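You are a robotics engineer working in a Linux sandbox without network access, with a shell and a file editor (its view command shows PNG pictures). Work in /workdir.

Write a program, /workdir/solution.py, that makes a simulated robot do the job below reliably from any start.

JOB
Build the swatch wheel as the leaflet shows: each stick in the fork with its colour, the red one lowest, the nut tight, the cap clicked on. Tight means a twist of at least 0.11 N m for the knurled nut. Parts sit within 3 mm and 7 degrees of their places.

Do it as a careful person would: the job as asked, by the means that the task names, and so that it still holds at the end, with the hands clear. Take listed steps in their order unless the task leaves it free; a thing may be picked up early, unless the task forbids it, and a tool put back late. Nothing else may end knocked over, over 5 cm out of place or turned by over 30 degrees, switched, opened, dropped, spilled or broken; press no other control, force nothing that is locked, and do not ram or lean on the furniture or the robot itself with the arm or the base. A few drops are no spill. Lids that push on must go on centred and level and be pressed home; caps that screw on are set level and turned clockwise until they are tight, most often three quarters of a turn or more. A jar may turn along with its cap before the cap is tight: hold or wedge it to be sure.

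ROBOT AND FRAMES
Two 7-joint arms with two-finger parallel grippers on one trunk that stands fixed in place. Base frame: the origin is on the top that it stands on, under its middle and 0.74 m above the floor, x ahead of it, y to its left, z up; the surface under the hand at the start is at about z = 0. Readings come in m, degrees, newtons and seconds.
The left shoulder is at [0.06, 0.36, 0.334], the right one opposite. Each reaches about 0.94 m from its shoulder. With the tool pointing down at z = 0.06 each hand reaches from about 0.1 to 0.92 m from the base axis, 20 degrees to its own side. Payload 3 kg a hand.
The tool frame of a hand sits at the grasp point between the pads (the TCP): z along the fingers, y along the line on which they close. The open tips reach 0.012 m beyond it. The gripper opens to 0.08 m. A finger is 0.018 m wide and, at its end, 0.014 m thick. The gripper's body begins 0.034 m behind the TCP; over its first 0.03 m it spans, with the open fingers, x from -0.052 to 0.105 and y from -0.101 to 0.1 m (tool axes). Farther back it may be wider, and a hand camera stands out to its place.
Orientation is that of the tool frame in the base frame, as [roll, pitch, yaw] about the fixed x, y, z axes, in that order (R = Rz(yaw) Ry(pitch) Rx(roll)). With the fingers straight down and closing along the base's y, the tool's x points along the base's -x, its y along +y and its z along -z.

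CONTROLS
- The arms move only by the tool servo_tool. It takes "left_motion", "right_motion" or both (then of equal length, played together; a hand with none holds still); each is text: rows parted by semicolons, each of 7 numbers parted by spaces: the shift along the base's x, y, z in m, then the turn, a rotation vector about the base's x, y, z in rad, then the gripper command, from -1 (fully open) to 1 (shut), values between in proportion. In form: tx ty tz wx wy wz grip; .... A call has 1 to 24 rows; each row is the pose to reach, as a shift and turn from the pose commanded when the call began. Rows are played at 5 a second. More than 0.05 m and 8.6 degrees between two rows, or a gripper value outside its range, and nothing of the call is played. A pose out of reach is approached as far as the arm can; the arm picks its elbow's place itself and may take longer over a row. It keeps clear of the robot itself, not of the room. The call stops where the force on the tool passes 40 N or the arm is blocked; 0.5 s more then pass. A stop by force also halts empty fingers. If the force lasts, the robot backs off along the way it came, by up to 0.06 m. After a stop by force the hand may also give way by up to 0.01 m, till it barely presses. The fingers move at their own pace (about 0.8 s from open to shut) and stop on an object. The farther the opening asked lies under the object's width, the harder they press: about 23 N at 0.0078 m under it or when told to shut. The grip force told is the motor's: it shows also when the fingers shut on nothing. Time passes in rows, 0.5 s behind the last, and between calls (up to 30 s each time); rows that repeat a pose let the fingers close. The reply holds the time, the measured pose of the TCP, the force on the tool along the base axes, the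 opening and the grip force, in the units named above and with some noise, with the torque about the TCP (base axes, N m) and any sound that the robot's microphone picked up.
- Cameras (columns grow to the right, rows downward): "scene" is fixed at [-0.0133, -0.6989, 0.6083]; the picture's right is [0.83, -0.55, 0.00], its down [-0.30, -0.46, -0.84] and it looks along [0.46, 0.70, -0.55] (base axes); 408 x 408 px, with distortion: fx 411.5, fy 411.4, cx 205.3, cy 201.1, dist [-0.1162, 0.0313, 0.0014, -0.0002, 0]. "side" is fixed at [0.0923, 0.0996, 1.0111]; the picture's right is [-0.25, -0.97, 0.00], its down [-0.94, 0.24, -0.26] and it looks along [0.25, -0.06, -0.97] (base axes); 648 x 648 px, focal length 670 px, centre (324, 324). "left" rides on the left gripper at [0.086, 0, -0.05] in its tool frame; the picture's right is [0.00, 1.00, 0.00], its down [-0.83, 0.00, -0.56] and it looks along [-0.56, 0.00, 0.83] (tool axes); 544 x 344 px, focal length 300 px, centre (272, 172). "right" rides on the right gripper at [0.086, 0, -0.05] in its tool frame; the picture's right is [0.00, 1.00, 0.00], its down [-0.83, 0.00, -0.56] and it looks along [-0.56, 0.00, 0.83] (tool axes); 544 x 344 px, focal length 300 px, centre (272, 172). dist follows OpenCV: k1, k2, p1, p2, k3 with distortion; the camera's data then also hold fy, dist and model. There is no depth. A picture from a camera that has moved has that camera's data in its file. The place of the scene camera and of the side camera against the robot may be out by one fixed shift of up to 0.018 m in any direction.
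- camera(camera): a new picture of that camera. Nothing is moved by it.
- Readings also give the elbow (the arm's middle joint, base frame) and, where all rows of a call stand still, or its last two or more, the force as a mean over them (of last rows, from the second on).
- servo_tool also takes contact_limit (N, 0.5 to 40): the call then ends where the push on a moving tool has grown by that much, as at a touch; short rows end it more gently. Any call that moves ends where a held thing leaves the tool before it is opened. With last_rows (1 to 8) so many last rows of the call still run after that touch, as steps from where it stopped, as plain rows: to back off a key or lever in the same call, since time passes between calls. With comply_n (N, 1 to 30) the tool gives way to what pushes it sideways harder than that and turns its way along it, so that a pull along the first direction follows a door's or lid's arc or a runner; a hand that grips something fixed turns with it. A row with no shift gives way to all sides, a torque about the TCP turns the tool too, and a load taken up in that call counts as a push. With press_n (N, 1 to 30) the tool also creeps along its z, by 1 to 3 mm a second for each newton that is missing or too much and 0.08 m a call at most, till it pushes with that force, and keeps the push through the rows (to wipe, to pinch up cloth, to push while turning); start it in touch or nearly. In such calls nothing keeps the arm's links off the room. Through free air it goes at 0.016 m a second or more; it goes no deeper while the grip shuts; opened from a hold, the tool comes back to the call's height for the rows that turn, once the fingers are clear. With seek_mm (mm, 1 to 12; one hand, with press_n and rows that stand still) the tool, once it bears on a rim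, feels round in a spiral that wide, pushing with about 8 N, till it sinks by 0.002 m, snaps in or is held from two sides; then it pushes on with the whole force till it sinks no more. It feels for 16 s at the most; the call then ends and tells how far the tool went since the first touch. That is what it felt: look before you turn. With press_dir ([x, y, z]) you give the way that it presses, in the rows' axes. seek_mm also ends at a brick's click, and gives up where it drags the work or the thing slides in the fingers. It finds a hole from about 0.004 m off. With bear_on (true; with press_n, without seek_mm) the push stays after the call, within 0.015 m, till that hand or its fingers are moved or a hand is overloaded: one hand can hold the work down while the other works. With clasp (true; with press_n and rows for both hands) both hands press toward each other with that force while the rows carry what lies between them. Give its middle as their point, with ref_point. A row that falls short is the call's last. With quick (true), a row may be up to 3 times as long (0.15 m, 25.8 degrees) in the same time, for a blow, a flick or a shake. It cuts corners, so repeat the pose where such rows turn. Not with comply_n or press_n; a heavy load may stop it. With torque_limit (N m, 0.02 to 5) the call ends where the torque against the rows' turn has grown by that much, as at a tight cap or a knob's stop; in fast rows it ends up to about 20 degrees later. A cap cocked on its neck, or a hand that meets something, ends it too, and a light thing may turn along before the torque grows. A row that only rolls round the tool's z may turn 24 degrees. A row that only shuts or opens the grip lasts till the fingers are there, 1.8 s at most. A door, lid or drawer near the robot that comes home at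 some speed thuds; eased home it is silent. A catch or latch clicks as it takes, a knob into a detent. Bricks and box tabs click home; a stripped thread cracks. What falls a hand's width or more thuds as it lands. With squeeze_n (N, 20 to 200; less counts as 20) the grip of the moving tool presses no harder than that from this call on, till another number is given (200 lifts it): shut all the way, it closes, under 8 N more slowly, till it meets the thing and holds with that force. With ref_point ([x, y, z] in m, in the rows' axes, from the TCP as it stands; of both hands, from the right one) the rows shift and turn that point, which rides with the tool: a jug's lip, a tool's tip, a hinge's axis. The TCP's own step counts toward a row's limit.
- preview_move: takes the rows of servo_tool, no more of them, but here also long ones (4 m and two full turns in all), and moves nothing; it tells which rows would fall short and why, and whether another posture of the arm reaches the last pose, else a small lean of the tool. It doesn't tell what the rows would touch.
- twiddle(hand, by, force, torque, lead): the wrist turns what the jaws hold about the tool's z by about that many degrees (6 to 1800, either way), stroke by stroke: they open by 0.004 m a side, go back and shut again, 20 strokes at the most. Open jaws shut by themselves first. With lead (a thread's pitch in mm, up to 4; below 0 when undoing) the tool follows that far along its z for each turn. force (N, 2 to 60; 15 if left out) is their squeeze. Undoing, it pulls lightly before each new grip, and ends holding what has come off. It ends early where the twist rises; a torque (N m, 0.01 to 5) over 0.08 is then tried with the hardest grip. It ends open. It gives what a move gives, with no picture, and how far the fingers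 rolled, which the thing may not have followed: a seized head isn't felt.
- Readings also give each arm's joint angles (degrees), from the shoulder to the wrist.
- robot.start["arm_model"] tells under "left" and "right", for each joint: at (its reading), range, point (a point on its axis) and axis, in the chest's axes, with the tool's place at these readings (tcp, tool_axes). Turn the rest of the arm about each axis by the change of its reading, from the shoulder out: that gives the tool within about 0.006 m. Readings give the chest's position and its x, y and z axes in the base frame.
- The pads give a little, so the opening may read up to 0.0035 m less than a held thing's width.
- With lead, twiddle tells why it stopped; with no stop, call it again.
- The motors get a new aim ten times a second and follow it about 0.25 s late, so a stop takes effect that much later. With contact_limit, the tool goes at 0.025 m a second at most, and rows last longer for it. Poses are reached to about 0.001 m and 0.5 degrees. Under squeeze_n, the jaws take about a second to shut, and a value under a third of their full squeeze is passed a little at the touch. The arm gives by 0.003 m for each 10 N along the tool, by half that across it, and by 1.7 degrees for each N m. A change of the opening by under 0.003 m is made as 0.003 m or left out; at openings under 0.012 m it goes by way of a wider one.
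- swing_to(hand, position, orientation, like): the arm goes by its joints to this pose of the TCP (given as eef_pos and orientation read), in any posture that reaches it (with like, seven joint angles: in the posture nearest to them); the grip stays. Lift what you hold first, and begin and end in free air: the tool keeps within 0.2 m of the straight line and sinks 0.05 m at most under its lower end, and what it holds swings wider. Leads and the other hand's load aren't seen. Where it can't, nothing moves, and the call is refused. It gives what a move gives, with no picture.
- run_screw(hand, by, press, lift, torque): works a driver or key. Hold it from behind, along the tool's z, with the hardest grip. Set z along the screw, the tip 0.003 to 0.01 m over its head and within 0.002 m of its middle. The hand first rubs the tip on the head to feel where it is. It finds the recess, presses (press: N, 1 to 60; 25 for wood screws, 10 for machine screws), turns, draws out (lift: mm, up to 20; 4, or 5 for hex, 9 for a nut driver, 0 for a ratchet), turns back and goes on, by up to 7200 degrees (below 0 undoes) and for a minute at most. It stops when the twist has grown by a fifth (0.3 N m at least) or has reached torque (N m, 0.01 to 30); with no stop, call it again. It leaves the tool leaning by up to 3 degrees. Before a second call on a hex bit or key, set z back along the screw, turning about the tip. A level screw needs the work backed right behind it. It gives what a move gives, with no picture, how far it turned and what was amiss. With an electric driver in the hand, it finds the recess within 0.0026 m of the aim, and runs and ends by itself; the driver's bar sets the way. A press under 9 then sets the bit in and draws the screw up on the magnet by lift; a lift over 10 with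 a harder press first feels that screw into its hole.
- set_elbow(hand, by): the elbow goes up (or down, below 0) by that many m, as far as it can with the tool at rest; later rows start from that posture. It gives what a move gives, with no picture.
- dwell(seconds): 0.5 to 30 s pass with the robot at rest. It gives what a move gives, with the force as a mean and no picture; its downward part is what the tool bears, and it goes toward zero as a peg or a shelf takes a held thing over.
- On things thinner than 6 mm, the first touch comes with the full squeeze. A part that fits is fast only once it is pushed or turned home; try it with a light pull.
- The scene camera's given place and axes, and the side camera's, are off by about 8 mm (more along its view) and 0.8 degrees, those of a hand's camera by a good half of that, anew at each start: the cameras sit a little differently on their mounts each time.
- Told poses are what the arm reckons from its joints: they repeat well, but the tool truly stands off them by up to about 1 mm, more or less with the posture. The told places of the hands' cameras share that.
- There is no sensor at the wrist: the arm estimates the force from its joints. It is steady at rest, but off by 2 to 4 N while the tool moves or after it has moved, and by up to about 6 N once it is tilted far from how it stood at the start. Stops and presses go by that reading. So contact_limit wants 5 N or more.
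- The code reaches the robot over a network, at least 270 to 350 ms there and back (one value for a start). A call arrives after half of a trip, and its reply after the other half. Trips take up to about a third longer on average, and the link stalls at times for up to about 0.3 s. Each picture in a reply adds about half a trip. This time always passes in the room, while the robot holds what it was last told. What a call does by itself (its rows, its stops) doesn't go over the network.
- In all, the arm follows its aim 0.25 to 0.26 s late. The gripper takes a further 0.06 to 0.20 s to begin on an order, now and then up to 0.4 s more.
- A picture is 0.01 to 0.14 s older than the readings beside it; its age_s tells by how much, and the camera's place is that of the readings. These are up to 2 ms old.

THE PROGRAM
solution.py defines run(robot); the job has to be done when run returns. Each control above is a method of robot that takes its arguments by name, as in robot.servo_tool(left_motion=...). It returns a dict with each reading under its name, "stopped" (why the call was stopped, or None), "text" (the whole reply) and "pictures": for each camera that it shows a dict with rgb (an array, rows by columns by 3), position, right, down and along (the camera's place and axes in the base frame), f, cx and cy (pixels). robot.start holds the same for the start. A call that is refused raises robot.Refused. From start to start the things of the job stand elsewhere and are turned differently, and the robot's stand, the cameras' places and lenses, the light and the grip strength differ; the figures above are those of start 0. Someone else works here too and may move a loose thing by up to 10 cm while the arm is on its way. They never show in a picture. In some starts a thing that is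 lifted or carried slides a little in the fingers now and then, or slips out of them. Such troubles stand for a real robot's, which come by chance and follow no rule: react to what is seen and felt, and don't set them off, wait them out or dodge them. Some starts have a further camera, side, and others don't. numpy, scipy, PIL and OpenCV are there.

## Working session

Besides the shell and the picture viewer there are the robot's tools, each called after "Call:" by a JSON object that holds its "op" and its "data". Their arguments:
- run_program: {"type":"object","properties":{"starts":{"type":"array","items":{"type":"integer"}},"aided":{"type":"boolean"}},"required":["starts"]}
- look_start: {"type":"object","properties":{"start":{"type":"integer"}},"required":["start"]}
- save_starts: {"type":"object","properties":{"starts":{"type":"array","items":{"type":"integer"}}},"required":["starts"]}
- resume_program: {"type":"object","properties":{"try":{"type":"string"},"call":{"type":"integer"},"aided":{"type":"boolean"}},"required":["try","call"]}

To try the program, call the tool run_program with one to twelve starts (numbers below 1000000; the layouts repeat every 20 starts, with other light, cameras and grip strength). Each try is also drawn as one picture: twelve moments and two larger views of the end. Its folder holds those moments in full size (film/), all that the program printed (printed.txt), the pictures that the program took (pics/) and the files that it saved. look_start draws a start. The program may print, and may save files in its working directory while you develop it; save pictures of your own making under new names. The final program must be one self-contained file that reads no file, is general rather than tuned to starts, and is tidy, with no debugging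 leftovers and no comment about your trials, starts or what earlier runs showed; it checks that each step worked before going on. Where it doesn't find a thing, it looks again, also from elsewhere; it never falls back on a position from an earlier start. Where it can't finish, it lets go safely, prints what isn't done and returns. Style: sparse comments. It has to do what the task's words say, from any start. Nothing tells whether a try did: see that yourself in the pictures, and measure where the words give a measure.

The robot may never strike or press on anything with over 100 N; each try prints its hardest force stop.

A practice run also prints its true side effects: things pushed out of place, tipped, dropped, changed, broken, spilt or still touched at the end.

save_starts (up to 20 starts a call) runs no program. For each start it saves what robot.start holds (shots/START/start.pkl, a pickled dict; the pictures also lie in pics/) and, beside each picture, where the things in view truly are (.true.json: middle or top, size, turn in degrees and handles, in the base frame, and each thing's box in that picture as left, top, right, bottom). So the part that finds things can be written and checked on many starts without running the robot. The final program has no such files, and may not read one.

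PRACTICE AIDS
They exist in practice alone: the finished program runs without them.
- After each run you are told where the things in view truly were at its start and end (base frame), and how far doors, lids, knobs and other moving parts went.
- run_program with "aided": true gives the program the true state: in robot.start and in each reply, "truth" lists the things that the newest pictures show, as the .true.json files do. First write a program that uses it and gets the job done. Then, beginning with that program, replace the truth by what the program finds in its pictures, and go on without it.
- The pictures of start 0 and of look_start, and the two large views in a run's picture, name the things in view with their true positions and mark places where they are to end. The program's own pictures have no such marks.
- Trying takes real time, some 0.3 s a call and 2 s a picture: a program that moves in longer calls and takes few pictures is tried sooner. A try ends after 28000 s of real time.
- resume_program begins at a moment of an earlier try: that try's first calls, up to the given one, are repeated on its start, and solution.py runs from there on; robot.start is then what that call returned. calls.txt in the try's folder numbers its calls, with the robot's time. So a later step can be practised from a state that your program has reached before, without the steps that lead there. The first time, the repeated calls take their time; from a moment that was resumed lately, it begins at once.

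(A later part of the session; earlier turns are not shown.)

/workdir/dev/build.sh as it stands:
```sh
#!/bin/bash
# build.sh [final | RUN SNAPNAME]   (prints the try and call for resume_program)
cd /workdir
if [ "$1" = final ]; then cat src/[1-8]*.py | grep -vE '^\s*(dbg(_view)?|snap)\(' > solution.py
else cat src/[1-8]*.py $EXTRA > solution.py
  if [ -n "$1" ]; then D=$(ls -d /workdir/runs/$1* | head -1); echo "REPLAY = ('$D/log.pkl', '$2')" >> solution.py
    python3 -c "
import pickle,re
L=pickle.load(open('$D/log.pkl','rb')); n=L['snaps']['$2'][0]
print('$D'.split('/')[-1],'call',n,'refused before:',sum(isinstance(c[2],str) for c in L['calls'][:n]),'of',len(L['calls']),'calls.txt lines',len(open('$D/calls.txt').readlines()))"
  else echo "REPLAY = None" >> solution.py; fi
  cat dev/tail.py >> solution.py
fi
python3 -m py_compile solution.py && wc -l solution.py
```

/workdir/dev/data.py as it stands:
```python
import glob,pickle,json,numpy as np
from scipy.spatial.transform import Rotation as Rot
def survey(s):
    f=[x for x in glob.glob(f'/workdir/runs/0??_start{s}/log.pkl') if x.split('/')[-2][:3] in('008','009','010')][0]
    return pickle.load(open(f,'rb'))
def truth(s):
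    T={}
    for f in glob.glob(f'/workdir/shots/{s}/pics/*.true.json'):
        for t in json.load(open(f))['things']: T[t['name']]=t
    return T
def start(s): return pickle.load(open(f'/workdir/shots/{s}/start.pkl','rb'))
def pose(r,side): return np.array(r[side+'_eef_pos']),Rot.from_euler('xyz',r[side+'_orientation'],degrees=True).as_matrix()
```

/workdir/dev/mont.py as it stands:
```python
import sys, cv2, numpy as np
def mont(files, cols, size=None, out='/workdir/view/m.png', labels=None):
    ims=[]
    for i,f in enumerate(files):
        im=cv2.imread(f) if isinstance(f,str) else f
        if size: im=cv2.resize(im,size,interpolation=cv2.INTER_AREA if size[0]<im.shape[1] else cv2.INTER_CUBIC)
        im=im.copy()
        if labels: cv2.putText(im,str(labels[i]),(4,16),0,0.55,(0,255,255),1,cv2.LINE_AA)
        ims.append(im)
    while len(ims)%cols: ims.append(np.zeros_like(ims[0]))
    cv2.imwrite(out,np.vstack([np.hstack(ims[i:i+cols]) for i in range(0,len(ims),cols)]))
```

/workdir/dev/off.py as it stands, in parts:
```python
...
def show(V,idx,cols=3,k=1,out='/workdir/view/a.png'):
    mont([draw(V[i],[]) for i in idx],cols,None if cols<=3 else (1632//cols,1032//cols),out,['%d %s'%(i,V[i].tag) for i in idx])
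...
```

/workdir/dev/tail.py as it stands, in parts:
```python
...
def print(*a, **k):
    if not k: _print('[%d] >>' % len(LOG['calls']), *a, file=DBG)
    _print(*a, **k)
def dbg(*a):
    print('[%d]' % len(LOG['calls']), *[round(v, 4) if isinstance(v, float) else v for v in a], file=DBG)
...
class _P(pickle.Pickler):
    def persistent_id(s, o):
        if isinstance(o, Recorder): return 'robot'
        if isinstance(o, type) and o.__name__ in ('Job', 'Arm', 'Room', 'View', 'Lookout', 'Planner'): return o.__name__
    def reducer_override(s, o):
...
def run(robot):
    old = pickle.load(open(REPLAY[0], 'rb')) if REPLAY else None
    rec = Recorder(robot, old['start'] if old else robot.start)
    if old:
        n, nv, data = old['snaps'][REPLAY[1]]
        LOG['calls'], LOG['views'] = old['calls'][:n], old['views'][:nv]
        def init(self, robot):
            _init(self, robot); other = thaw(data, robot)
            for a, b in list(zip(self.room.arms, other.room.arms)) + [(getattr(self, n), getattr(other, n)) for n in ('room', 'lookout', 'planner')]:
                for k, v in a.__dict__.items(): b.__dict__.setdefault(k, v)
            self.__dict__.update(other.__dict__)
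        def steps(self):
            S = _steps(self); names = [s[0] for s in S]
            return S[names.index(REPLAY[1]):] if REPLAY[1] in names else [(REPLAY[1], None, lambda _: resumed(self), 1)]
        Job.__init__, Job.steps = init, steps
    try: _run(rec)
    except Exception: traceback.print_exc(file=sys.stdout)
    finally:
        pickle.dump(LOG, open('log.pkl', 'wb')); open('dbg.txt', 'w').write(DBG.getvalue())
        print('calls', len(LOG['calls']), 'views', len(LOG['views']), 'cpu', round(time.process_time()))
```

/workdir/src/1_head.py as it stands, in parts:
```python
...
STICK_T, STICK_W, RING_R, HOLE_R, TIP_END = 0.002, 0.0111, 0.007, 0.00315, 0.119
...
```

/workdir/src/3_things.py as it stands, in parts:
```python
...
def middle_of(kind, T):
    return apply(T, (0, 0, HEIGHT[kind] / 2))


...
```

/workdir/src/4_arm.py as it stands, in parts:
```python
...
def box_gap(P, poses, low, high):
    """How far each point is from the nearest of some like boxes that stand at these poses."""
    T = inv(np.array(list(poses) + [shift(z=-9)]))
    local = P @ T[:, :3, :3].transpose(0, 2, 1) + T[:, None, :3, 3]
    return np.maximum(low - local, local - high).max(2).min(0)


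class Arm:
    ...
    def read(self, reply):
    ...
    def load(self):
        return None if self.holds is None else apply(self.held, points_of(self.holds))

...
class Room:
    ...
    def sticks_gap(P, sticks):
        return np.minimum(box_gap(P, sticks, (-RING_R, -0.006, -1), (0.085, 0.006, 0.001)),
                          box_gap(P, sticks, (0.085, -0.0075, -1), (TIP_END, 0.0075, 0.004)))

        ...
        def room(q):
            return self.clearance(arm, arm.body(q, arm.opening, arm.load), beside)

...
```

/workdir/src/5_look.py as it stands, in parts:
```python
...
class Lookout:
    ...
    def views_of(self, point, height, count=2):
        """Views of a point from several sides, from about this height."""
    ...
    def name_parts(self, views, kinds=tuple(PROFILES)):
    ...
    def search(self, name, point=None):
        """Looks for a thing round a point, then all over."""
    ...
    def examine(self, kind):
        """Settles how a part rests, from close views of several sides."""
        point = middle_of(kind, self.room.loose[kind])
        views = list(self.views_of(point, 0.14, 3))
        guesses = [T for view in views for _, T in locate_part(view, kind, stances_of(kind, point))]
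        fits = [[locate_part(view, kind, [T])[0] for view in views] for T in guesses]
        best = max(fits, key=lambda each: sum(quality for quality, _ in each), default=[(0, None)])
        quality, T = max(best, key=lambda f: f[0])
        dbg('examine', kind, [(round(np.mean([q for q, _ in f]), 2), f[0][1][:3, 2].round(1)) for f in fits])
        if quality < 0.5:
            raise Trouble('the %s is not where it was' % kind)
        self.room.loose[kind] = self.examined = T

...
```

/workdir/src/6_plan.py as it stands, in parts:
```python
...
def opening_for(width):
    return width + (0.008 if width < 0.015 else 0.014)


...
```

Call:
{"op": "run_program", "data": {"starts": [101,102,105,115]}}

```text
start 101: the program ran to its end; ended at 161 s after 81 calls; force stops 0; side effects: none; picture: runs/035_start101/film.png
truly, at the start (base frame, m): hub collar middle [0.236, -0.119, 0.006], turned 27.0 degrees; red display stick middle [0.463, 0.165, 0.018], turned 22.0 degrees; orange display stick middle [0.343, -0.275, 0.018], turned 18.0 degrees; yellow display stick middle [0.427, 0.254, 0.018], turned 22.0 degrees; green display stick middle [0.487, 0.106, 0.018], turned 22.0 degrees; teal display stick middle [0.363, -0.336, 0.018], turned 18.0 degrees; blue display stick middle [0.451, 0.194, 0.018], turned 22.0 degrees; purple display stick middle [0.333, -0.245, 0.018], turned 18.0 degrees; pink display stick middle [0.383, -0.397, 0.018], turned 18.0 degrees; white display stick middle [0.475, 0.135, 0.018], turned 22.0 degrees; beige display stick middle [0.353, -0.306, 0.018], turned 18.0 degrees; brown display stick middle [0.439, 0.224, 0.018], turned 22.0 degrees; grey display stick middle [0.499, 0.076, 0.018], turned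 22.0 degrees; black display stick middle [0.373, -0.367, 0.018], turned 18.0 degrees; hub washer middle [0.176, -0.021, 0.004], turned -4.0 degrees; knurled nut middle [0.222, -0.423, 0.006], turned -29.0 degrees
truly, at the end (base frame, m): hub collar middle [0.236, -0.119, 0.006], turned 27.0 degrees; red display stick middle [0.463, 0.165, 0.018], turned 22.0 degrees; orange display stick middle [0.343, -0.275, 0.018], turned 18.0 degrees; yellow display stick middle [0.427, 0.254, 0.018], turned 22.0 degrees; green display stick middle [0.487, 0.106, 0.018], turned 22.0 degrees; teal display stick middle [0.363, -0.336, 0.018], turned 18.0 degrees; blue display stick middle [0.451, 0.194, 0.018], turned 22.0 degrees; purple display stick middle [0.333, -0.245, 0.018], turned 18.0 degrees; pink display stick middle [0.383, -0.397, 0.018], turned 18.0 degrees; white display stick middle [0.475, 0.135, 0.018], turned 22.0 degrees; beige display stick middle [0.353, -0.306, 0.018], turned 18.0 degrees; brown display stick middle [0.439, 0.224, 0.018], turned 22.0 degrees; grey display stick middle [0.499, 0.076, 0.018], turned 22.0 degrees; black display stick middle [0.373, -0.367, 0.018], turned 18.0 degrees; hub washer middle [0.176, -0.021, 0.004], turned -4.0 degrees; knurled nut middle [0.479, -0.301, 0.006], turned -129.0 degrees
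Traceback (most recent call last):
  File "solution.py", line 1692, in run
    try: _run(rec)
         ~~~~^^^^^
  File "solution.py", line 1625, in run
    Job(robot).build()
    ~~~~~~~~~~~~~~~~^^
  File "solution.py", line 1618, in build
    if not self.attempt(*step) and not step[0].startswith('ready'):
           ~~~~~~~~~~~~^^^^^^^
  File "solution.py", line 1674, in attempt
    snap(self, name); return _attempt(self, name, *a)
    ~~~~^^^^^^^^^^^^
  File "solution.py", line 1671, in snap
    LOG['snaps'][name] = (len(LOG['calls']), len(LOG['views']), freeze(job)); dbg('==== STEP', name)
                                                                ~~~~~~^^^^^
  File "solution.py", line 1664, in freeze
    f = io.BytesIO(); _P(f).dump(job); return f.getvalue()
                      ~~~~~~~~~~^^^^^
_pickle.PicklingError: Can't pickle <class '<run_path>.Grasp'>: import of module '<run_path>' failed
calls 81 views 20 cpu 47

start 102: the program ran to its end; ended at 132 s after 73 calls; force stops 0; side effects: none; picture: runs/035_start102/film.png
truly, at the start (base frame, m): hub collar middle [0.174, 0.031, 0.006], turned -66.0 degrees; red display stick middle [0.465, 0.118, 0.018], turned 12.0 degrees; orange display stick middle [0.333, -0.348, 0.018], turned 5.0 degrees; yellow display stick middle [0.444, 0.211, 0.018], turned 12.0 degrees; green display stick middle [0.479, 0.055, 0.018], turned 12.0 degrees; teal display stick middle [0.338, -0.412, 0.018], turned 5.0 degrees; blue display stick middle [0.458, 0.149, 0.018], turned 12.0 degrees; purple display stick middle [0.331, -0.316, 0.018], turned 5.0 degrees; pink display stick middle [0.343, -0.475, 0.018], turned 5.0 degrees; white display stick middle [0.472, 0.087, 0.018],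 turned 12.0 degrees; beige display stick middle [0.336, -0.38, 0.018], turned 5.0 degrees; brown display stick middle [0.451, 0.18, 0.018], turned 12.0 degrees; grey display stick middle [0.486, 0.024, 0.018], turned 12.0 degrees; black display stick middle [0.341, -0.443, 0.018], turned 5.0 degrees; hub washer middle [0.194, -0.154, 0.004], turned -155.0 degrees; knurled nut middle [0.266, -0.012, 0.006], turned -91.0 degrees
truly, at the end (base frame, m): hub collar middle [0.174, 0.031, 0.006], turned -66.0 degrees; red display stick middle [0.465, 0.118, 0.018], turned 12.0 degrees; orange display stick middle [0.333, -0.348, 0.018], turned 5.0 degrees; yellow display stick middle [0.444, 0.211, 0.018], turned 12.0 degrees; green display stick middle [0.329, 0.059, 0.002], turned 44.0 degrees; teal display stick middle [0.338, -0.412, 0.018], turned 5.0 degrees; blue display stick middle [0.458, 0.149, 0.018], turned 12.0 degrees; purple display stick middle [0.331, -0.316, 0.018], turned 5.0 degrees; pink display stick middle [0.343, -0.475, 0.018], turned 5.0 degrees; white display stick middle [0.473, 0.082, 0.018], turned 6.0 degrees; beige display stick middle [0.336, -0.38, 0.018], turned 5.0 degrees; brown display stick middle [0.451, 0.18, 0.018], turned 12.0 degrees; grey display stick middle [0.485, 0.029, 0.018], turned 20.0 degrees; black display stick middle [0.341, -0.443, 0.018], turned 5.0 degrees; hub washer middle [0.194, -0.154, 0.004], turned -155.0 degrees; knurled nut middle [0.266, -0.012, 0.006], turned -91.0 degrees
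A view is left out: a place is out of reach of the right arm
A view is left out: a place is out of reach of the left arm
Traceback (most recent call last):
  File "solution.py", line 1692, in run
    try: _run(rec)
         ~~~~^^^^^
  File "solution.py", line 1625, in run
    Job(robot).build()
    ~~~~~~~~~~~~~~~~^^
  File "solution.py", line 1618, in build
    if not self.attempt(*step) and not step[0].startswith('ready'):
           ~~~~~~~~~~~~^^^^^^^
  File "solution.py", line 1674, in attempt
    snap(self, name); return _attempt(self, name, *a)
    ~~~~^^^^^^^^^^^^
  File "solution.py", line 1671, in snap
    LOG['snaps'][name] = (len(LOG['calls']), len(LOG['views']), freeze(job)); dbg('==== STEP', name)
                                                                ~~~~~~^^^^^
  File "solution.py", line 1664, in freeze
    f = io.BytesIO(); _P(f).dump(job); return f.getvalue()
                      ~~~~~~~~~~^^^^^
_pickle.PicklingError: Can't pickle <class '<run_path>.Grasp'>: import of module '<run_path>' failed
calls 73 views 18 cpu 17

start 105: the program ran to its end; ended at 226 s after 117 calls; force stops 0; side effects: none; picture: runs/035_start105/film.png
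truly, at the start (base frame, m): hub collar middle [0.46, -0.089, 0.006], turned 56.0 degrees; red display stick middle [0.334, 0.181, 0.018], turned 24.0 degrees; orange display stick middle [0.245, -0.308, 0.018], turned -4.0 degrees; yellow display stick middle [0.295, 0.268, 0.018], turned 24.0 degrees; green display stick middle [0.359, 0.122, 0.018], turned 24.0 degrees; teal display stick middle [0.24, -0.372, 0.018], turned -4.0 degrees; blue display stick middle [0.321, 0.21, 0.018], turned 24.0 degrees; purple display stick middle [0.247, -0.277, 0.018], turned -4.0 degrees; pink display stick middle [0.236, -0.436, 0.018], turned -4.0 degrees; white display stick middle [0.347, 0.151, 0.018], turned 24.0 degrees; beige display stick middle [0.242, -0.34, 0.018], turned -4.0 degrees; brown display stick middle [0.308, 0.239, 0.018], turned 24.0 degrees; grey display stick middle [0.372, 0.093, 0.018], turned 24.0 degrees; black display stick middle [0.238, -0.404, 0.018], turned -4.0 degrees; hub washer middle [0.165, 0.086, 0.004], turned -136.0 degrees; knurled nut middle [0.392, -0.279, 0.006], turned -94.0 degrees
truly, at the end (base frame, m): hub collar middle [0.46, -0.089, 0.006], turned 56.0 degrees; red display stick middle [0.334, 0.181, 0.018], turned 24.0 degrees; orange display stick middle [0.245, -0.308, 0.018], turned -4.0 degrees; yellow display stick middle [0.295, 0.268, 0.018], turned 24.0 degrees; green display stick middle [0.359, 0.122, 0.018], turned 24.0 degrees; teal display stick middle [0.24, -0.372, 0.018], turned -4.0 degrees; blue display stick middle [0.321, 0.21, 0.018], turned 24.0 degrees; purple display stick middle [0.247, -0.277, 0.018], turned -4.0 degrees; pink display stick middle [0.236, -0.436, 0.018], turned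 -4.0 degrees; white display stick middle [0.347, 0.151, 0.018], turned 24.0 degrees; beige display stick middle [0.242, -0.34, 0.018], turned -4.0 degrees; brown display stick middle [0.308, 0.239, 0.018], turned 24.0 degrees; grey display stick middle [0.372, 0.093, 0.018], turned 24.0 degrees; black display stick middle [0.238, -0.404, 0.018], turned -4.0 degrees; hub washer middle [0.165, 0.086, 0.004], turned -136.0 degrees; knurled nut middle [0.392, -0.279, 0.006], turned -94.0 degrees
A view is left out: a place is out of reach of the left arm
Setback: the cap is not where it was
Traceback (most recent call last):
  File "solution.py", line 1692, in run
    try: _run(rec)
         ~~~~^^^^^
  File "solution.py", line 1625, in run
    Job(robot).build()
    ~~~~~~~~~~~~~~~~^^
  File "solution.py", line 1618, in build
    if not self.attempt(*step) and not step[0].startswith('ready'):
           ~~~~~~~~~~~~^^^^^^^
  File "solution.py", line 1674, in attempt
    snap(self, name); return _attempt(self, name, *a)
    ~~~~^^^^^^^^^^^^
  File "solution.py", line 1671, in snap
    LOG['snaps'][name] = (len(LOG['calls']), len(LOG['views']), freeze(job)); dbg('==== STEP', name)
                                                                ~~~~~~^^^^^
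  File "solution.py", line 1664, in freeze
    f = io.BytesIO(); _P(f).dump(job); return f.getvalue()
                      ~~~~~~~~~~^^^^^
_pickle.PicklingError: Can't pickle <class '<run_path>.Grasp'>: import of module '<run_path>' failed
calls 117 views 29 cpu 35

start 115: the program ran to its end; ended at 143 s after 82 calls; force stops 0; side effects: none; picture: runs/035_start115/film.png
truly, at the start (base frame, m): hub collar middle [0.512, 0.17, 0.006], turned -112.0 degrees; red display stick middle [0.34, 0.116, 0.018], turned 2.0 degrees; orange display stick middle [0.372, -0.324, 0.018], turned -10.0 degrees; yellow display stick middle [0.336, 0.212, 0.018], turned 2.0 degrees; green display stick middle [0.343, 0.052, 0.018], turned 2.0 degrees; teal display stick middle [0.361, -0.387, 0.018], turned -10.0 degrees; blue display stick middle [0.338, 0.148, 0.018], turned 2.0 degrees; purple display stick middle [0.378, -0.293, 0.018], turned -10.0 degrees; pink display stick middle [0.35, -0.45, 0.018], turned -10.0 degrees; white display stick middle [0.341, 0.084, 0.018], turned 2.0 degrees; beige display stick middle [0.367, -0.356, 0.018], turned -10.0 degrees; brown display stick middle [0.337, 0.18, 0.018], turned 2.0 degrees; grey display stick middle [0.344, 0.02, 0.018], turned 2.0 degrees; black display stick middle [0.355, -0.419, 0.018], turned -10.0 degrees; hub washer middle [0.567, 0.156, 0.004], turned 84.0 degrees; knurled nut middle [0.177, -0.177, 0.006], turned 136.0 degrees
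truly, at the end (base frame, m): hub collar middle [0.512, 0.17, 0.006], turned -112.0 degrees; red display stick middle [0.34, 0.116, 0.018], turned 2.0 degrees; orange display stick middle [0.372, -0.324, 0.018], turned -10.0 degrees; yellow display stick middle [0.336, 0.212, 0.018], turned 2.0 degrees; green display stick middle [0.343, 0.052, 0.018], turned 2.0 degrees; teal display stick middle [0.361, -0.387, 0.018], turned -10.0 degrees; blue display stick middle [0.338, 0.148, 0.018], turned 2.0 degrees; purple display stick middle [0.378, -0.293, 0.018], turned -10.0 degrees; pink display stick middle [0.35, -0.45, 0.018], turned -10.0 degrees; white display stick middle [0.341, 0.084, 0.018], turned 2.0 degrees; beige display stick middle [0.367, -0.356, 0.018], turned -10.0 degrees; brown display stick middle [0.337, 0.18, 0.018], turned 2.0 degrees; grey display stick middle [0.344, 0.02, 0.018], turned 2.0 degrees; black display stick middle [0.355, -0.419, 0.018], turned -10.0 degrees; hub washer middle [0.568, 0.24, 0.004], turned 173.0 degrees; knurled nut middle [0.177, -0.177, 0.006], turned 136.0 degrees
Traceback (most recent call last):
  File "solution.py", line 1692, in run
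    try: _run(rec)
         ~~~~^^^^^
  File "solution.py", line 1625, in run
    Job(robot).build()
    ~~~~~~~~~~~~~~~~^^
  File "solution.py", line 1618, in build
    if not self.attempt(*step) and not step[0].startswith('ready'):
           ~~~~~~~~~~~~^^^^^^^
  File "solution.py", line 1674, in attempt
    snap(self, name); return _attempt(self, name, *a)
    ~~~~^^^^^^^^^^^^
  File "solution.py", line 1671, in snap
    LOG['snaps'][name] = (len(LOG['calls']), len(LOG['views']), freeze(job)); dbg('==== STEP', name)
                                                                ~~~~~~^^^^^
  File "solution.py", line 1664, in freeze
    f = io.BytesIO(); _P(f).dump(job); return f.getvalue()
                      ~~~~~~~~~~^^^^^
_pickle.PicklingError: Can't pickle <class '<run_path>.Grasp'>: import of module '<run_path>' failed
calls 82 views 20 cpu 20
```

```bash
cd /workdir; python3 - <<'EOF'
s=open('dev/tail.py').read()
s=s.replace("o.__name__ in ('Job', 'Arm', 'Room', 'View', 'Lookout', 'Planner'): return o.__name__","o.__name__ in ('Job', 'Arm', 'Room', 'View', 'Lookout', 'Planner', 'Grasp', 'Plan'): return o.__name__")
s=s.replace("traceback.print_exc(file=sys.stdout)","print(traceback.format_exc()[-600:])")
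open('dev/tail.py','w').write(s)
EOF
grep -A22 "STEP ready green" runs/035_start102/dbg.txt | cut -c1-190; grep -A400 "STEP ready cap" runs/035_start105/dbg.txt | grep -v "\]   [lr] \[" | cut -c1-250; grep found runs/035_start105/dbg.txt | cut -c280-
```

```text
[57] ==== STEP ready green
[57] PLAN green left 2.0 lean 0 [-0.  0. 12.] [ 40.86  10.05   0.05 140.7    0.41  29.41  53.11] [ 55.82   3.32  -0.   154.44  -0.    22.25 100.83]
[58]   l [425.   43.4 128.8] w 0.0801 F [-0.3 -1.5 -1.1] q [ 43.5  10.1  -2.5 140.6   1.7  29.6  52.2] 
[59]   l [424.9  43.3 128.7] w 0.022 F [-0.1 -1.2 -1.3] q [ 43.5  10.1  -2.5 140.6   1.6  29.6  52.2] 
[60] view 16 take
[60] stick green [0.11 0.21 0.03] 0.9815 [0.37 0.73 0.53]
[61]   l [424.9  43.2  54.1] w 0.022 F [-0.2 -1.  -1. ] q [ 40.6  21.5   0.3 139.5   0.1  19.1  53.4] 
[62] view 17 take
[62] stick green [ 0.42  0.14 -0.07] 0.9432 None
[63]   l [425.   43.4  28.8] w 0.022 F [-1.2 -0.8  0.6] q [ 40.6  25.7   0.3 138.5   0.1  15.9  53.4] 
[64]   l [424.9  43.4  26.7] w 0.022 F [-1.4  0.2  0.1] q [ 40.6  26.    0.3 138.4   0.1  15.6  53.4] 
[65]   l [424.9  43.4  26.2] w 0.0136 F [-0.5 -0.4  0.3] q [ 40.6  26.1   0.3 138.4   0.1  15.6  53.4] 
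[66]   l [425.4  43.3  45.9] w 0.0136 F [-0.3 -1.1 -2.7] q [ 40.6  22.9   0.3 139.2   0.1  18.   53.4] 
[67]   l [425.   43.8 126. ] w 0.0136 F [-2.6 -2.9 -0.1] q [ 40.4  10.3   0.5 140.8   0.1  28.9  53.4] 
[68]   l [290.4  20.4 113.7] w 0.0136 F [ 0.5 -1.5 -0.5] q [ 51.8   3.4   3.9 154.2  -0.5  22.7 101. ] 
[69]   l [290.2  20.7 113.6] w 0.0136 F [ 0.7 -2.  -0.6] q [ 51.8   3.4   3.9 154.3  -0.5  22.6 101. ] 
[70]   l [290.   20.1  24.1] w 0.0136 F [-1.2 -1.2 -0.7] q [ 56.2  20.7  -0.2 151.4   0.7   8.1 100.1] 
[71]   l [289.9  20.6  13.8] w 0.0136 F [-0.3 -1.2  0.4] q [ 56.2  22.7  -0.1 150.9   0.8   6.7 100.1] 
[72]   l [289.9  20.6  13.9] w 0.0276 F [-0.7 -1.4  0.5] q [ 56.2  22.7  -0.2 150.9   0.8   6.7 100.1] 
[73]   l [290.2  21.1 113.6] w 0.0276 F [ 0.  -2.3 -1.4] q [ 56.6   3.2  -0.7 154.4   0.2  22.6 100.5] 
[60] ==== STEP ready cap
[66] view 17 view_from
[70] view 18 view_from
[74] view 19 view_from
[74] examine cap [(np.float64(0.8), array([-0.9,  0.4, -0. ])), (np.float64(0.43), array([ 0.4,  0.9, -0. ])), (np.float64(0.43), array([ 0.7, -0.7, -0. ])), (np.float64(0.79), array([-0.9,  0.4, -0. ])), (np.float64(0.57), array([ 0.9, -0.4, -0. ]))
[74] PLAN cap right 3.2 lean -22 [ 2.   0.  16.5] [-16.     5.96  -0.13 152.26 -95.64   1.67  99.78] [-35.51  22.57   5.35 125.62  41.89  67.2   30.68]
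[78] view 20 take
[78] part cap [ 514.94 -411.34    7.54] [ 1.32 -1.52  0.02] 0.8294
[80] view 21 take
[80] part cap [ 516.99 -411.99    7.66] [ 2.06 -0.64  0.12] 0.5135
[94] view 22 view_from
[98] view 23 view_from
[102] view 24 view_from
[102] examine cap [(np.float64(0.41), array([-0.5, -0.9,  0. ])), (np.float64(0.39), array([ 0.9,  0.4, -0. ])), (np.float64(0.34), array([ 0.6,  0.8, -0. ])), (np.float64(0.41), array([-0.5, -0.9,  0. ])), (np.float64(0.38), array([0.7, 0.7, 0. ])),
[102] >> Setback: the cap is not where it was
[106] view 25 view_from
[106] search found cap [ 508.53 -430.94   -0.03]
[109] view 26 view_from
[113] view 27 view_from
[117] view 28 view_from
[117] examine cap [(np.float64(0.81), array([-0.,  0.,  1.])), (np.float64(0.48), array([-1. , -0.2, -0. ])), (np.float64(0.41), array([ 0.9,  0.4, -0. ])), (np.float64(0.81), array([-0.,  0.,  1.])), (np.float64(0.47), array([-0.8, -0.6,  0. ])), (n
ey [321.  69.  17.] black [ 184. -400.   17.] collar [459. -90.  -0.] washer [165.  86.  -0.] nut [ 393. -277.   -0.] cap [ 514. -408.    8.]
```

```bash
cd /workdir; cat > dev/ed.py <<'EOF'
def sub(path, a, b, n=1):
    s=open(path).read(); assert s.count(a)>=1, (path,a); open(path,'w').write(s.replace(a,b) if n==0 else s.replace(a,b,n))
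def between(path, a, b, new):
    s=open(path).read(); i=s.index(a); j=s.index(b,i) if b else len(s); open(path,'w').write(s[:i]+new+s[j:])
H,W,T,A,K,P,J=['/workdir/src/%s.py'%n for n in ('1_head','2_view','3_things','4_arm','5_look','6_plan','7_job')]
EOF
cd dev; python3 - <<'EOF'
from ed import *
sub(P,"return width + (0.008 if width < 0.015 else 0.014)","return 0.019 if width < 0.015 else width + 0.014")
sub(A,"""        return np.minimum(box_gap(P, sticks, (-RING_R, -0.006, -1), (0.085, 0.006, 0.001)),
                          box_gap(P, sticks, (0.085, -0.0075, -1), (TIP_END, 0.0075, 0.004)))""",
"""        return np.minimum(box_gap(P, sticks, (-RING_R, -RING_R, -1), (0.085, RING_R, 0.001)),
                          box_gap(P, sticks, (0.085, -0.0075, -1), (TIP_END, 0.0075, 0.004)))""")
sub(K,"""        point = middle_of(kind, self.room.loose[kind])
        views = list(self.views_of(point, 0.14, 3))
""","""        views = list(self.views_of(middle_of(kind, self.room.loose[kind]), 0.14, 3))
        self.name_parts(views, [kind])
        point = middle_of(kind, self.room.loose[kind])
""")
sub(K,"dbg('examine', kind, [(round(np.mean([q for q, _ in f]), 2), f[0][1][:3, 2].round(1)) for f in fits])","dbg('examine', kind, T[:3, 3] * 1e3, T[:3, 2], np.array([np.mean([q for q, _ in f]) for f in fits]))")
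EOF
cd ..; dev/build.sh
```

```text
1697 solution.py
```

Call:
{"op": "run_program", "data": {"starts": [101,102,105,115]}}

```text
start 101: the program ran to its end; ended at 1150 s after 608 calls; force stops 0; side effects: none; picture: runs/036_start101/film.png
truly, at the start (base frame, m): hub collar middle [0.236, -0.119, 0.006], turned 27.0 degrees; red display stick middle [0.463, 0.165, 0.018], turned 22.0 degrees; orange display stick middle [0.343, -0.275, 0.018], turned 18.0 degrees; yellow display stick middle [0.427, 0.254, 0.018], turned 22.0 degrees; green display stick middle [0.487, 0.106, 0.018], turned 22.0 degrees; teal display stick middle [0.363, -0.336, 0.018], turned 18.0 degrees; blue display stick middle [0.451, 0.194, 0.018], turned 22.0 degrees; purple display stick middle [0.333, -0.245, 0.018], turned 18.0 degrees; pink display stick middle [0.383, -0.397, 0.018], turned 18.0 degrees; white display stick middle [0.475, 0.135, 0.018], turned 22.0 degrees; beige display stick middle [0.353, -0.306, 0.018], turned 18.0 degrees; brown display stick middle [0.439, 0.224, 0.018], turned 22.0 degrees; grey display stick middle [0.499, 0.076, 0.018], turned 22.0 degrees; black display stick middle [0.373, -0.367, 0.018], turned 18.0 degrees; hub washer middle [0.176, -0.021, 0.004], turned -4.0 degrees; knurled nut middle [0.222, -0.423, 0.006], turned -29.0 degrees
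truly, at the end (base frame, m): hub collar middle [0.369, -0.1, 0.018], turned 24.0 degrees; red display stick middle [0.313, -0.099, 0.026], turned -180.0 degrees; orange display stick middle [0.32, -0.074, 0.028], turned 153.0 degrees; yellow display stick middle [0.338, -0.054, 0.03], turned 124.0 degrees; green display stick middle [0.362, -0.044, 0.032], turned 97.0 degrees; teal display stick middle [0.388, -0.048, 0.034], turned 69.0 degrees; blue display stick middle [0.41, -0.063, 0.036], turned 42.0 degrees; purple display stick middle [0.423, -0.086, 0.039], turned 14.0 degrees; pink display stick middle [0.423, -0.113, 0.041], turned -14.0 degrees; white display stick middle [0.41, -0.136, 0.043], turned -41.0 degrees; beige display stick middle [0.389, -0.152, 0.045], turned -69.0 degrees; brown display stick middle [0.362, -0.155, 0.047], turned -97.0 degrees; grey display stick middle [0.337, -0.145, 0.049], turned -125.0 degrees; black display stick middle [0.32, -0.125, 0.051], turned -153.0 degrees; hub washer middle [0.369, -0.099, 0.053], turned -145.0 degrees; knurled nut middle [0.369, -0.1, 0.065], turned -37.0 degrees
calls 608 views 151 cpu 75

start 102: the program ran to its end; ended at 1349 s after 683 calls; force stops 0; side effects: none; picture: runs/036_start102/film.png
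truly, at the start (base frame, m): hub collar middle [0.174, 0.031, 0.006], turned -66.0 degrees; red display stick middle [0.465, 0.118, 0.018], turned 12.0 degrees; orange display stick middle [0.333, -0.348, 0.018], turned 5.0 degrees; yellow display stick middle [0.444, 0.211, 0.018], turned 12.0 degrees; green display stick middle [0.479, 0.055, 0.018], turned 12.0 degrees; teal display stick middle [0.338, -0.412, 0.018], turned 5.0 degrees; blue display stick middle [0.458, 0.149, 0.018], turned 12.0 degrees; purple display stick middle [0.331, -0.316, 0.018], turned 5.0 degrees; pink display stick middle [0.343, -0.475, 0.018], turned 5.0 degrees; white display stick middle [0.472, 0.087, 0.018], turned 12.0 degrees; beige display stick middle [0.336, -0.38, 0.018], turned 5.0 degrees; brown display stick middle [0.451, 0.18, 0.018], turned 12.0 degrees; grey display stick middle [0.486, 0.024, 0.018], turned 12.0 degrees; black display stick middle [0.341, -0.443, 0.018], turned 5.0 degrees; hub washer middle [0.194, -0.154, 0.004], turned -155.0 degrees; knurled nut middle [0.266, -0.012, 0.006], turned -91.0 degrees
truly, at the end (base frame, m): hub collar middle [0.32, -0.149, 0.018], turned 134.0 degrees; red display stick middle [0.265, -0.149, 0.026], turned -179.0 degrees; orange display stick middle [0.271, -0.123, 0.028], turned 152.0 degrees; yellow display stick middle [0.289, -0.104, 0.03], turned 125.0 degrees; green display stick middle [0.314, -0.093, 0.032], turned 97.0 degrees; teal display stick middle [0.34, -0.096, 0.034], turned 70.0 degrees; blue display stick middle [0.362, -0.112, 0.036], turned 41.0 degrees; purple display stick middle [0.374, -0.136, 0.039], turned 14.0 degrees; pink display stick middle [0.374, -0.162, 0.041], turned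 -14.0 degrees; white display stick middle [0.362, -0.185, 0.043], turned -41.0 degrees; beige display stick middle [0.34, -0.2, 0.045], turned -69.0 degrees; brown display stick middle [0.314, -0.204, 0.047], turned -96.0 degrees; grey display stick middle [0.288, -0.195, 0.049], turned -125.0 degrees; black display stick middle [0.271, -0.175, 0.051], turned -152.0 degrees; hub washer middle [0.321, -0.149, 0.053], turned 6.0 degrees; knurled nut middle [0.32, -0.149, 0.065], turned -112.0 degrees
A view is left out: a place is out of reach of the right arm
A view is left out: a place is out of reach of the left arm
A view is left out: the left arm finds no clear way
A view is left out: the left arm finds no clear way
no click 0.07409884371859385
calls 683 views 153 cpu 68

start 105: the program ran to its end; ended at 1180 s after 615 calls; force stops 0; side effects: none; picture: runs/036_start105/film.png
truly, at the start (base frame, m): hub collar middle [0.46, -0.089, 0.006], turned 56.0 degrees; red display stick middle [0.334, 0.181, 0.018], turned 24.0 degrees; orange display stick middle [0.245, -0.308, 0.018], turned -4.0 degrees; yellow display stick middle [0.295, 0.268, 0.018], turned 24.0 degrees; green display stick middle [0.359, 0.122, 0.018], turned 24.0 degrees; teal display stick middle [0.24, -0.372, 0.018], turned -4.0 degrees; blue display stick middle [0.321, 0.21, 0.018], turned 24.0 degrees; purple display stick middle [0.247, -0.277, 0.018], turned -4.0 degrees; pink display stick middle [0.236, -0.436, 0.018], turned -4.0 degrees; white display stick middle [0.347, 0.151, 0.018], turned 24.0 degrees; beige display stick middle [0.242, -0.34, 0.018], turned -4.0 degrees; brown display stick middle [0.308, 0.239, 0.018], turned 24.0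 degrees; grey display stick middle [0.372, 0.093, 0.018], turned 24.0 degrees; black display stick middle [0.238, -0.404, 0.018], turned -4.0 degrees; hub washer middle [0.165, 0.086, 0.004], turned -136.0 degrees; knurled nut middle [0.392, -0.279, 0.006], turned -94.0 degrees
truly, at the end (base frame, m): hub collar middle [0.321, -0.096, 0.018], turned 58.0 degrees; red display stick middle [0.264, -0.097, 0.026], turned -180.0 degrees; orange display stick middle [0.271, -0.07, 0.028], turned 152.0 degrees; yellow display stick middle [0.288, -0.051, 0.03], turned 125.0 degrees; green display stick middle [0.314, -0.041, 0.032], turned 97.0 degrees; teal display stick middle [0.34, -0.044, 0.034], turned 69.0 degrees; blue display stick middle [0.361, -0.059, 0.036], turned 42.0 degrees; purple display stick middle [0.375, -0.083, 0.039], turned 14.0 degrees; pink display stick middle [0.374, -0.11, 0.041], turned -14.0 degrees; white display stick middle [0.362, -0.132, 0.043], turned -41.0 degrees; beige display stick middle [0.34, -0.148, 0.045], turned -69.0 degrees; brown display stick middle [0.314, -0.151, 0.047], turned -97.0 degrees; grey display stick middle [0.289, -0.142, 0.049], turned -125.0 degrees; black display stick middle [0.271, -0.122, 0.051], turned -152.0 degrees; hub washer middle [0.321, -0.096, 0.053], turned -136.0 degrees; knurled nut middle [0.32, -0.096, 0.065], turned -95.0 degrees
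A view is left out: a place is out of reach of the left arm
Setback: the beige stick is not in the fingers as it was
Setback: the nut is not where it was
calls 615 views 161 cpu 69

start 115: the program ran to its end; ended at 1186 s after 655 calls; force stops 0; side effects: none; picture: runs/036_start115/film.png
truly, at the start (base frame, m): hub collar middle [0.512, 0.17, 0.006], turned -112.0 degrees; red display stick middle [0.34, 0.116, 0.018], turned 2.0 degrees; orange display stick middle [0.372, -0.324, 0.018], turned -10.0 degrees; yellow display stick middle [0.336, 0.212, 0.018], turned 2.0 degrees; green display stick middle [0.343, 0.052, 0.018], turned 2.0 degrees; teal display stick middle [0.361, -0.387, 0.018], turned -10.0 degrees; blue display stick middle [0.338, 0.148, 0.018], turned 2.0 degrees; purple display stick middle [0.378, -0.293, 0.018], turned -10.0 degrees; pink display stick middle [0.35, -0.45, 0.018], turned -10.0 degrees; white display stick middle [0.341, 0.084, 0.018], turned 2.0 degrees; beige display stick middle [0.367, -0.356, 0.018], turned -10.0 degrees; brown display stick middle [0.337, 0.18, 0.018], turned 2.0 degrees; grey display stick middle [0.344, 0.02, 0.018], turned 2.0 degrees; black display stick middle [0.355, -0.419, 0.018], turned -10.0 degrees; hub washer middle [0.567, 0.156, 0.004], turned 84.0 degrees; knurled nut middle [0.177, -0.177, 0.006], turned 136.0 degrees
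truly, at the end (base frame, m): hub collar middle [0.37, -0.147, 0.018], turned -14.0 degrees; red display stick middle [0.314, -0.147, 0.026], turned -180.0 degrees; orange display stick middle [0.321, -0.122, 0.028], turned 153.0 degrees; yellow display stick middle [0.339, -0.102, 0.03], turned 125.0 degrees; green display stick middle [0.363, -0.092, 0.032], turned 97.0 degrees; teal display stick middle [0.39, -0.096, 0.034], turned 69.0 degrees; blue display stick middle [0.411, -0.111, 0.036], turned 42.0 degrees; purple display stick middle [0.424, -0.134, 0.039], turned 14.0 degrees; pink display stick middle [0.424, -0.16, 0.041], turned -14.0 degrees; white display stick middle [0.412, -0.183, 0.043], turned -41.0 degrees; beige display stick middle [0.39, -0.199, 0.045], turned -69.0 degrees; brown display stick middle [0.363, -0.202, 0.047], turned -97.0 degrees; grey display stick middle [0.338, -0.193, 0.049], turned -125.0 degrees; black display stick middle [0.321, -0.173, 0.051], turned -152.0 degrees; hub washer middle [0.37, -0.147, 0.053], turned -176.0 degrees; knurled nut middle [0.37, -0.147, 0.065], turned -128.0 degrees
calls 655 views 159 cpu 61
```

```bash
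cd /workdir; cat > dev/summ.py <<'EOF'
import sys,glob,re,pickle,numpy as np
def nums(s): return [float(x) for x in re.findall(r'-?\d+\.?\d*(?:e-?\d+)?',s)]
for d in sorted(glob.glob('/workdir/runs/%s*'%sys.argv[1])):
    print('##',d.split('/')[-1]); step=''; hov=0; tw=[]; out=[]; pr=[]
    for l in open(d+'/dbg.txt'):
        m=re.match(r'\[(\d+)\] (.*)',l.rstrip())
        if not m: continue
        n,t=m.groups(); t=re.sub(r' +',' ',t); w=t.split()
        if not w: continue
        if t.startswith('==== STEP'): step=t[10:]; hov=0
        elif w[0] in('hover','entry'):
            hov+=1
            if hov>1: out.append('%s %s retry %d'%(n,step,hov))
        elif w[0]=='held' and w[1]!='free':
            v=nums(t)
            if max(map(abs,v[3:6]))>1.8 or max(map(abs,v[6:9]))>2.5 or v[9]<.55: out.append(n+' '+t)
        elif w[0]=='>>' and 'left out' not in t or w[0] in('refused','search'): out.append(n+' '+t[:150])
        elif w[0]=='twiddle': tw.append(w[2])
        elif w[0]=='press': pr.append(w[1]+w[2][0])
        elif w[0]=='on' and w[2]=='cap': pr.append('%s'%w[3])
        elif w[0]=='on' and (w[2]!='nut' and (abs(float(w[3])-{'collar':12,'washer':49.5}[w[2]])>1.2) or float(w[4])<.5): out.append(n+' '+t)
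        elif w[0]=='seated' and float(w[-2])<.6: out.append(n+' '+step+' '+t)
        elif w[0]=='base' and float(w[-1])<.75: out.append(n+' '+t)
        elif w[0] in 'lr' and 'stopped' in t and not re.search('as much as was asked|torque asked',t): out.append(n+' '+step+' '+t[t.index('stopped'):][:110])
    L=pickle.load(open(d+'/log.pkl','rb'))
    for i,c in enumerate(L['calls']):
        if isinstance(c[2],dict):
            for k,v in c[2].items():
                if 'leant' in k or (k=='heard' and v!='snap') or 'touch' in k and 'since' not in k: out.append('%d %s %s'%(i+1,k,v))
    print('\n'.join(out)); print('twiddles',len(tw),tw[-4:],'press',pr)
EOF
python3 dev/summ.py 036
```

```text
## 036_start101
103 refused it found no way there; nothing moved
104 refused it found no way there; nothing moved
105 refused it found no way there; nothing moved
287 blue retry 2
446 held black [2. 0. 4.5] [-1.54 -0.06 2.33] [-0.16 2.58 0.14] 0.6744
448 held black [-2. 0. -3.] [ 2.04 -0.05 -2.6 ] [ 0.05 -2.53 0.13] 0.7238
588 held cap [-2.4 2. 0. ] [ 2.26 -0.16 -2.04] [ 0.01 -0.24 0. ] 0.8261
598 cap retry 2
twiddles 20 ['50.0', '50.0', '2.0', '11.0'] press ['16F', '23F', '30T', '72.5488']
## 036_start102
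83 refused it found no way there; nothing moved
152 refused it found no way there; nothing moved
210 refused it found no way there; nothing moved
212 refused it found no way there; nothing moved
213 refused it found no way there; nothing moved
215 refused it found no way there; nothing moved
216 refused it found no way there; nothing moved
218 refused it found no way there; nothing moved
341 held teal [ 1. -2. 0.] [-0.19 0. 1.95] [ 0.1 -1.23 -0.2 ] 0.9355
459 held beige [ 0. -2. -6.] [ 0.63 0.01 -2.04] [ 0.13 -6.95 -0.17] 0.7903
485 held brown [2. 2. 6.] [-0.66 -0.03 0.81] [0.17 3.42 0.12] 0.6696
681 >> no click 0.07409884371859385
twiddles 19 ['50.0', '50.0', '32.0', '1.0'] press ['16F', '23F', '30F', '74.0988']
## 036_start105
270 purple seated [7.5 0. 0. ] 0.587 0.587
282 held pink [ 1. 0. -4.5] [-0.49 -0.29 -1.24] [ 0.12 -3.37 0.05] 0.9193
291 pink seated [7.5 0. 0. ] 0.5494 0.5494
314 white retry 2
332 held beige [17. -2. 24.] [-8.72 0.33 33.45] [ 0.07 24.65 0.65] 0.2497
332 >> Setback: the beige stick is not in the fingers as it was
341 search found beige [ 363.89 -359.88 0.75]
378 held brown [ 3. -2. 7.5] [-1.22 0.22 6. ] [-0.09 8.89 -0.66] 0.6642
378 base [ 320.01 -100.23 -0.35] [ 0. -0. -0.18] 0.7468
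380 held brown [-1. 0. -3.] [ 1.78 -0.17 -3.96] [-0.04 -4.18 0.38] 0.9464
386 held brown [1. 0. 4.5] [-0.68 0.01 3.05] [ 0.02 4.13 -0.08] 0.7432
389 brown retry 2
397 brown retry 3
402 held brown [1. 0. 3.] [-0.56 0.03 1.94] [ 0.05 2.43 -0.23] 0.8247
405 brown retry 4
457 base [321.24 -95.83 -0.51] [0. 0. 0.] 0.7488
457 black seated [7.5 0. 0. ] 0.5477 0.5477
482 >> Setback: the nut is not where it was
486 search found nut [ 453.08 -210.16 -0.05]
twiddles 19 ['50.0', '50.0', '11.0', '22.0'] press ['16F', '23F', '30T', '72.6109']
## 036_start115
369 held pink [-1. 0. -3.] [ 0.54 -0.03 -1.02] [ 0.06 -2.58 0.12] 0.9498
399 white retry 2
404 held white [2. 2. 6.] [-1.37 0.01 1.74] [-0.21 3.49 -0.02] 0.811
407 white retry 3
436 beige retry 2
457 held brown [-2. 0. -4.5] [ 0.66 0.27 -0.62] [ 0.13 -4.45 -0.11] 0.8091
502 held black [2. 0. 4.5] [-1.25 0.36 1.83] [-0.16 3.14 -0.04] 0.8088
511 black seated [10.5 0. 0. ] 0.5546 0.5546
twiddles 18 ['140.0', '95.0', '2.0', '11.0'] press ['16F', '23T', '72.6472']
```

```bash
cd /workdir; sed -n '/^\[326\]/,/^\[334\]/p;/^\[372\]/,/^\[412\]/p' runs/036_start105/dbg.txt | cut -c1-125 | grep -v "\]   [lr] \[.*q \[[^]]*\] $" ; sed -n '/^\[674\]/,$p' runs/036_start102/dbg.txt | cut -c1-150; cd dev; python3 - <<'EOF'
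from off import *
L,V=load('036_start105'); idx=[i for i,v in enumerate(V) if v.call+1 in (332,378,380,383,386,388,391,394,402)]
show(V,idx[:9],cols=3)
EOF
```

```text
[332] view 89 thread_stick
[332] held beige [17. -2. 24.] [-8.72  0.33 33.45] [ 0.07 24.65  0.65] 0.2497
[332] >> Setback: the beige stick is not in the fingers as it was
[378] view 99 thread_stick
[378] held brown [ 3.  -2.   7.5] [-1.22  0.22  6.  ] [-0.09  8.89 -0.66] 0.6642
[378] base [ 320.01 -100.23   -0.35] [ 0.   -0.   -0.18] 0.7468
[380] view 100 thread_stick
[380] held brown [-1.  0. -3.] [ 1.78 -0.17 -3.96] [-0.04 -4.18  0.38] 0.9464
[381] hover [-0.25 -0.42 82.31]
[382]   l [ 315.2 -142.    89.8] w 0.0102 F [ 0.  -0.7 -0.6] q [ 64.4  29.6   0.7 113.5 -11.1  50.5 -23.4] stopped in row 3 (
[383] view 101 ring_is_on
[383] tipped [1.5 0. ] 0.7913 0.756
[386] view 102 thread_stick
[386] held brown [1.  0.  4.5] [-0.68  0.01  3.05] [ 0.02  4.13 -0.08] 0.7432
[386] base [320.63 -97.98  -0.48] [-0.   -0.    0.13] 0.8512
[388] view 103 thread_stick
[388] held brown [0. 0. 0.] [ 0.75 -0.12 -1.57] [-0.03 -1.04  0.32] 0.8923
[389] hover [-0.04 -0.07 82.27]
[390]   l [ 315.6 -139.6   91.6] w 0.0102 F [ 1.1 -0.1  0. ] q [ 62.5  27.8   1.9 116.6 -10.5  46.  -24.7] stopped in row 3 (
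[391] view 104 ring_is_on
[391] tipped [0.5 0. ] 0.7753 0.738
[394] view 105 thread_stick
[394] held brown [0. 0. 0.] [ 0.48 -0.07 -0.28] [ 0.03 -1.35  0.35] 0.7849
[394] base [320.93 -96.49  -0.27] [-0. -0.  0.] 0.8308
[396] view 106 thread_stick
[396] held brown [0. 0. 0.] [-0.02  0.04  0.07] [-0.02 -0.75 -0.09] 0.9242
[397] hover [ 0.15  0.66 82.24]
[398]   l [ 315.5 -138.5   87.9] w 0.0102 F [ 0.8  0.3 -0.7] q [ 62.6  29.1   2.2 114.9 -12.1  48.9 -23.7] stopped in row 5 (
[399] view 107 ring_is_on
[399] tipped [1. 0.] 0.8034 0.7896
[402] view 108 thread_stick
[402] held brown [1. 0. 3.] [-0.56  0.03  1.94] [ 0.05  2.43 -0.23] 0.8247
[402] base [320.65 -96.4   -0.44] [-0.   -0.   -0.01] 0.8551
[404] view 109 thread_stick
[404] held brown [0. 0. 0.] [ 0.42 -0.05 -0.92] [ 0.06 -1.27  0.19] 0.9857
[405] hover [-0.15 -0.61 82.98]
[407] view 110 ring_is_on
[407] tipped [ 1.5 -1. ] 0.3855 0.366
[411] view 111 leave_pin
[411] base [321.11 -96.13  -0.66] [-0.   -0.    0.05] 0.9025
[411] seated [10.5  3.   0. ] 0.7404 0.7404
[411] ==== STEP grey
[411] PLAN grey left 0.0 lean 0 [40.  0.  8.] [ 42.66   0.61  -0.   155.4   -0.05  24.    66.61] [ 64.03  18.48   0.   128.63
[674]   r [ 319.4 -148.8   87.7] w 0.015 F [0.6 4.2 3.2] q [ 37.3  -0.4   1.8 167.4  -0.1  13.2  39.3] stopped in row 2 (right hand): the force on the
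[674] down [-0.07  0.19 73.75]
[675]   r [ 319.6 -148.3   87.3] w 0.015 F [-3.2  1.3 16.9] q [ 37.2  -0.3   1.9 167.3  -0.2  13.   39.4] 
[675] press 16 False
[676]   r [ 320.3 -148.7   85.9] w 0.015 F [-3.9  3.  23.1] q [ 37.2   0.2   1.9 167.3  -0.2  12.4  39.3] 
[676] press 23 False
[677]   r [ 320.2 -148.6   83.4] w 0.015 F [-3.8  1.2 30.3] q [ 37.1   0.8   2.  167.2  -0.2  11.9  39.2] 
[677] press 30 False
[678]   r [ 320.2 -148.6   83.4] w 0.015 F [-3.4  1.4 29.9] q [ 37.1   0.8   2.  167.2  -0.2  11.9  39.2] 
[679]   r [ 320.2 -148.7   83.7] w 0.0231 F [1.  3.9 1. ] q [ 37.    0.7   2.  167.3  -0.3  12.   39.3] 
[680]   r [ 318.8 -149.   115.2] w 0.0231 F [2.7 2.8 0.1] q [ 37.1  -7.3   2.3 168.1   0.8  19.1  38.7] 
[681] view 152 leave_pin
[681] base [ 319.67 -148.85   -0.05] [ 0.   -0.   -0.04] 0.9325
[681] on pin cap 74.0988 0.9305
[681] >> no click 0.07409884371859385
[681] ==== STEP end
[682]   r [ 299.5 -285.   428.2] w 0.0231 F [1.3 4.1 1. ] q [ 17.2 -58.1   0.1 150.8   0.1  87.2  -5.5] 
[683]   r [ 279.6 -419.8  699.8] w 0.0231 F [3.3 5.3 0.8] q [-13.6 -39.9  -0.8  97.1  -0.3 122.5 -59.3] 
```

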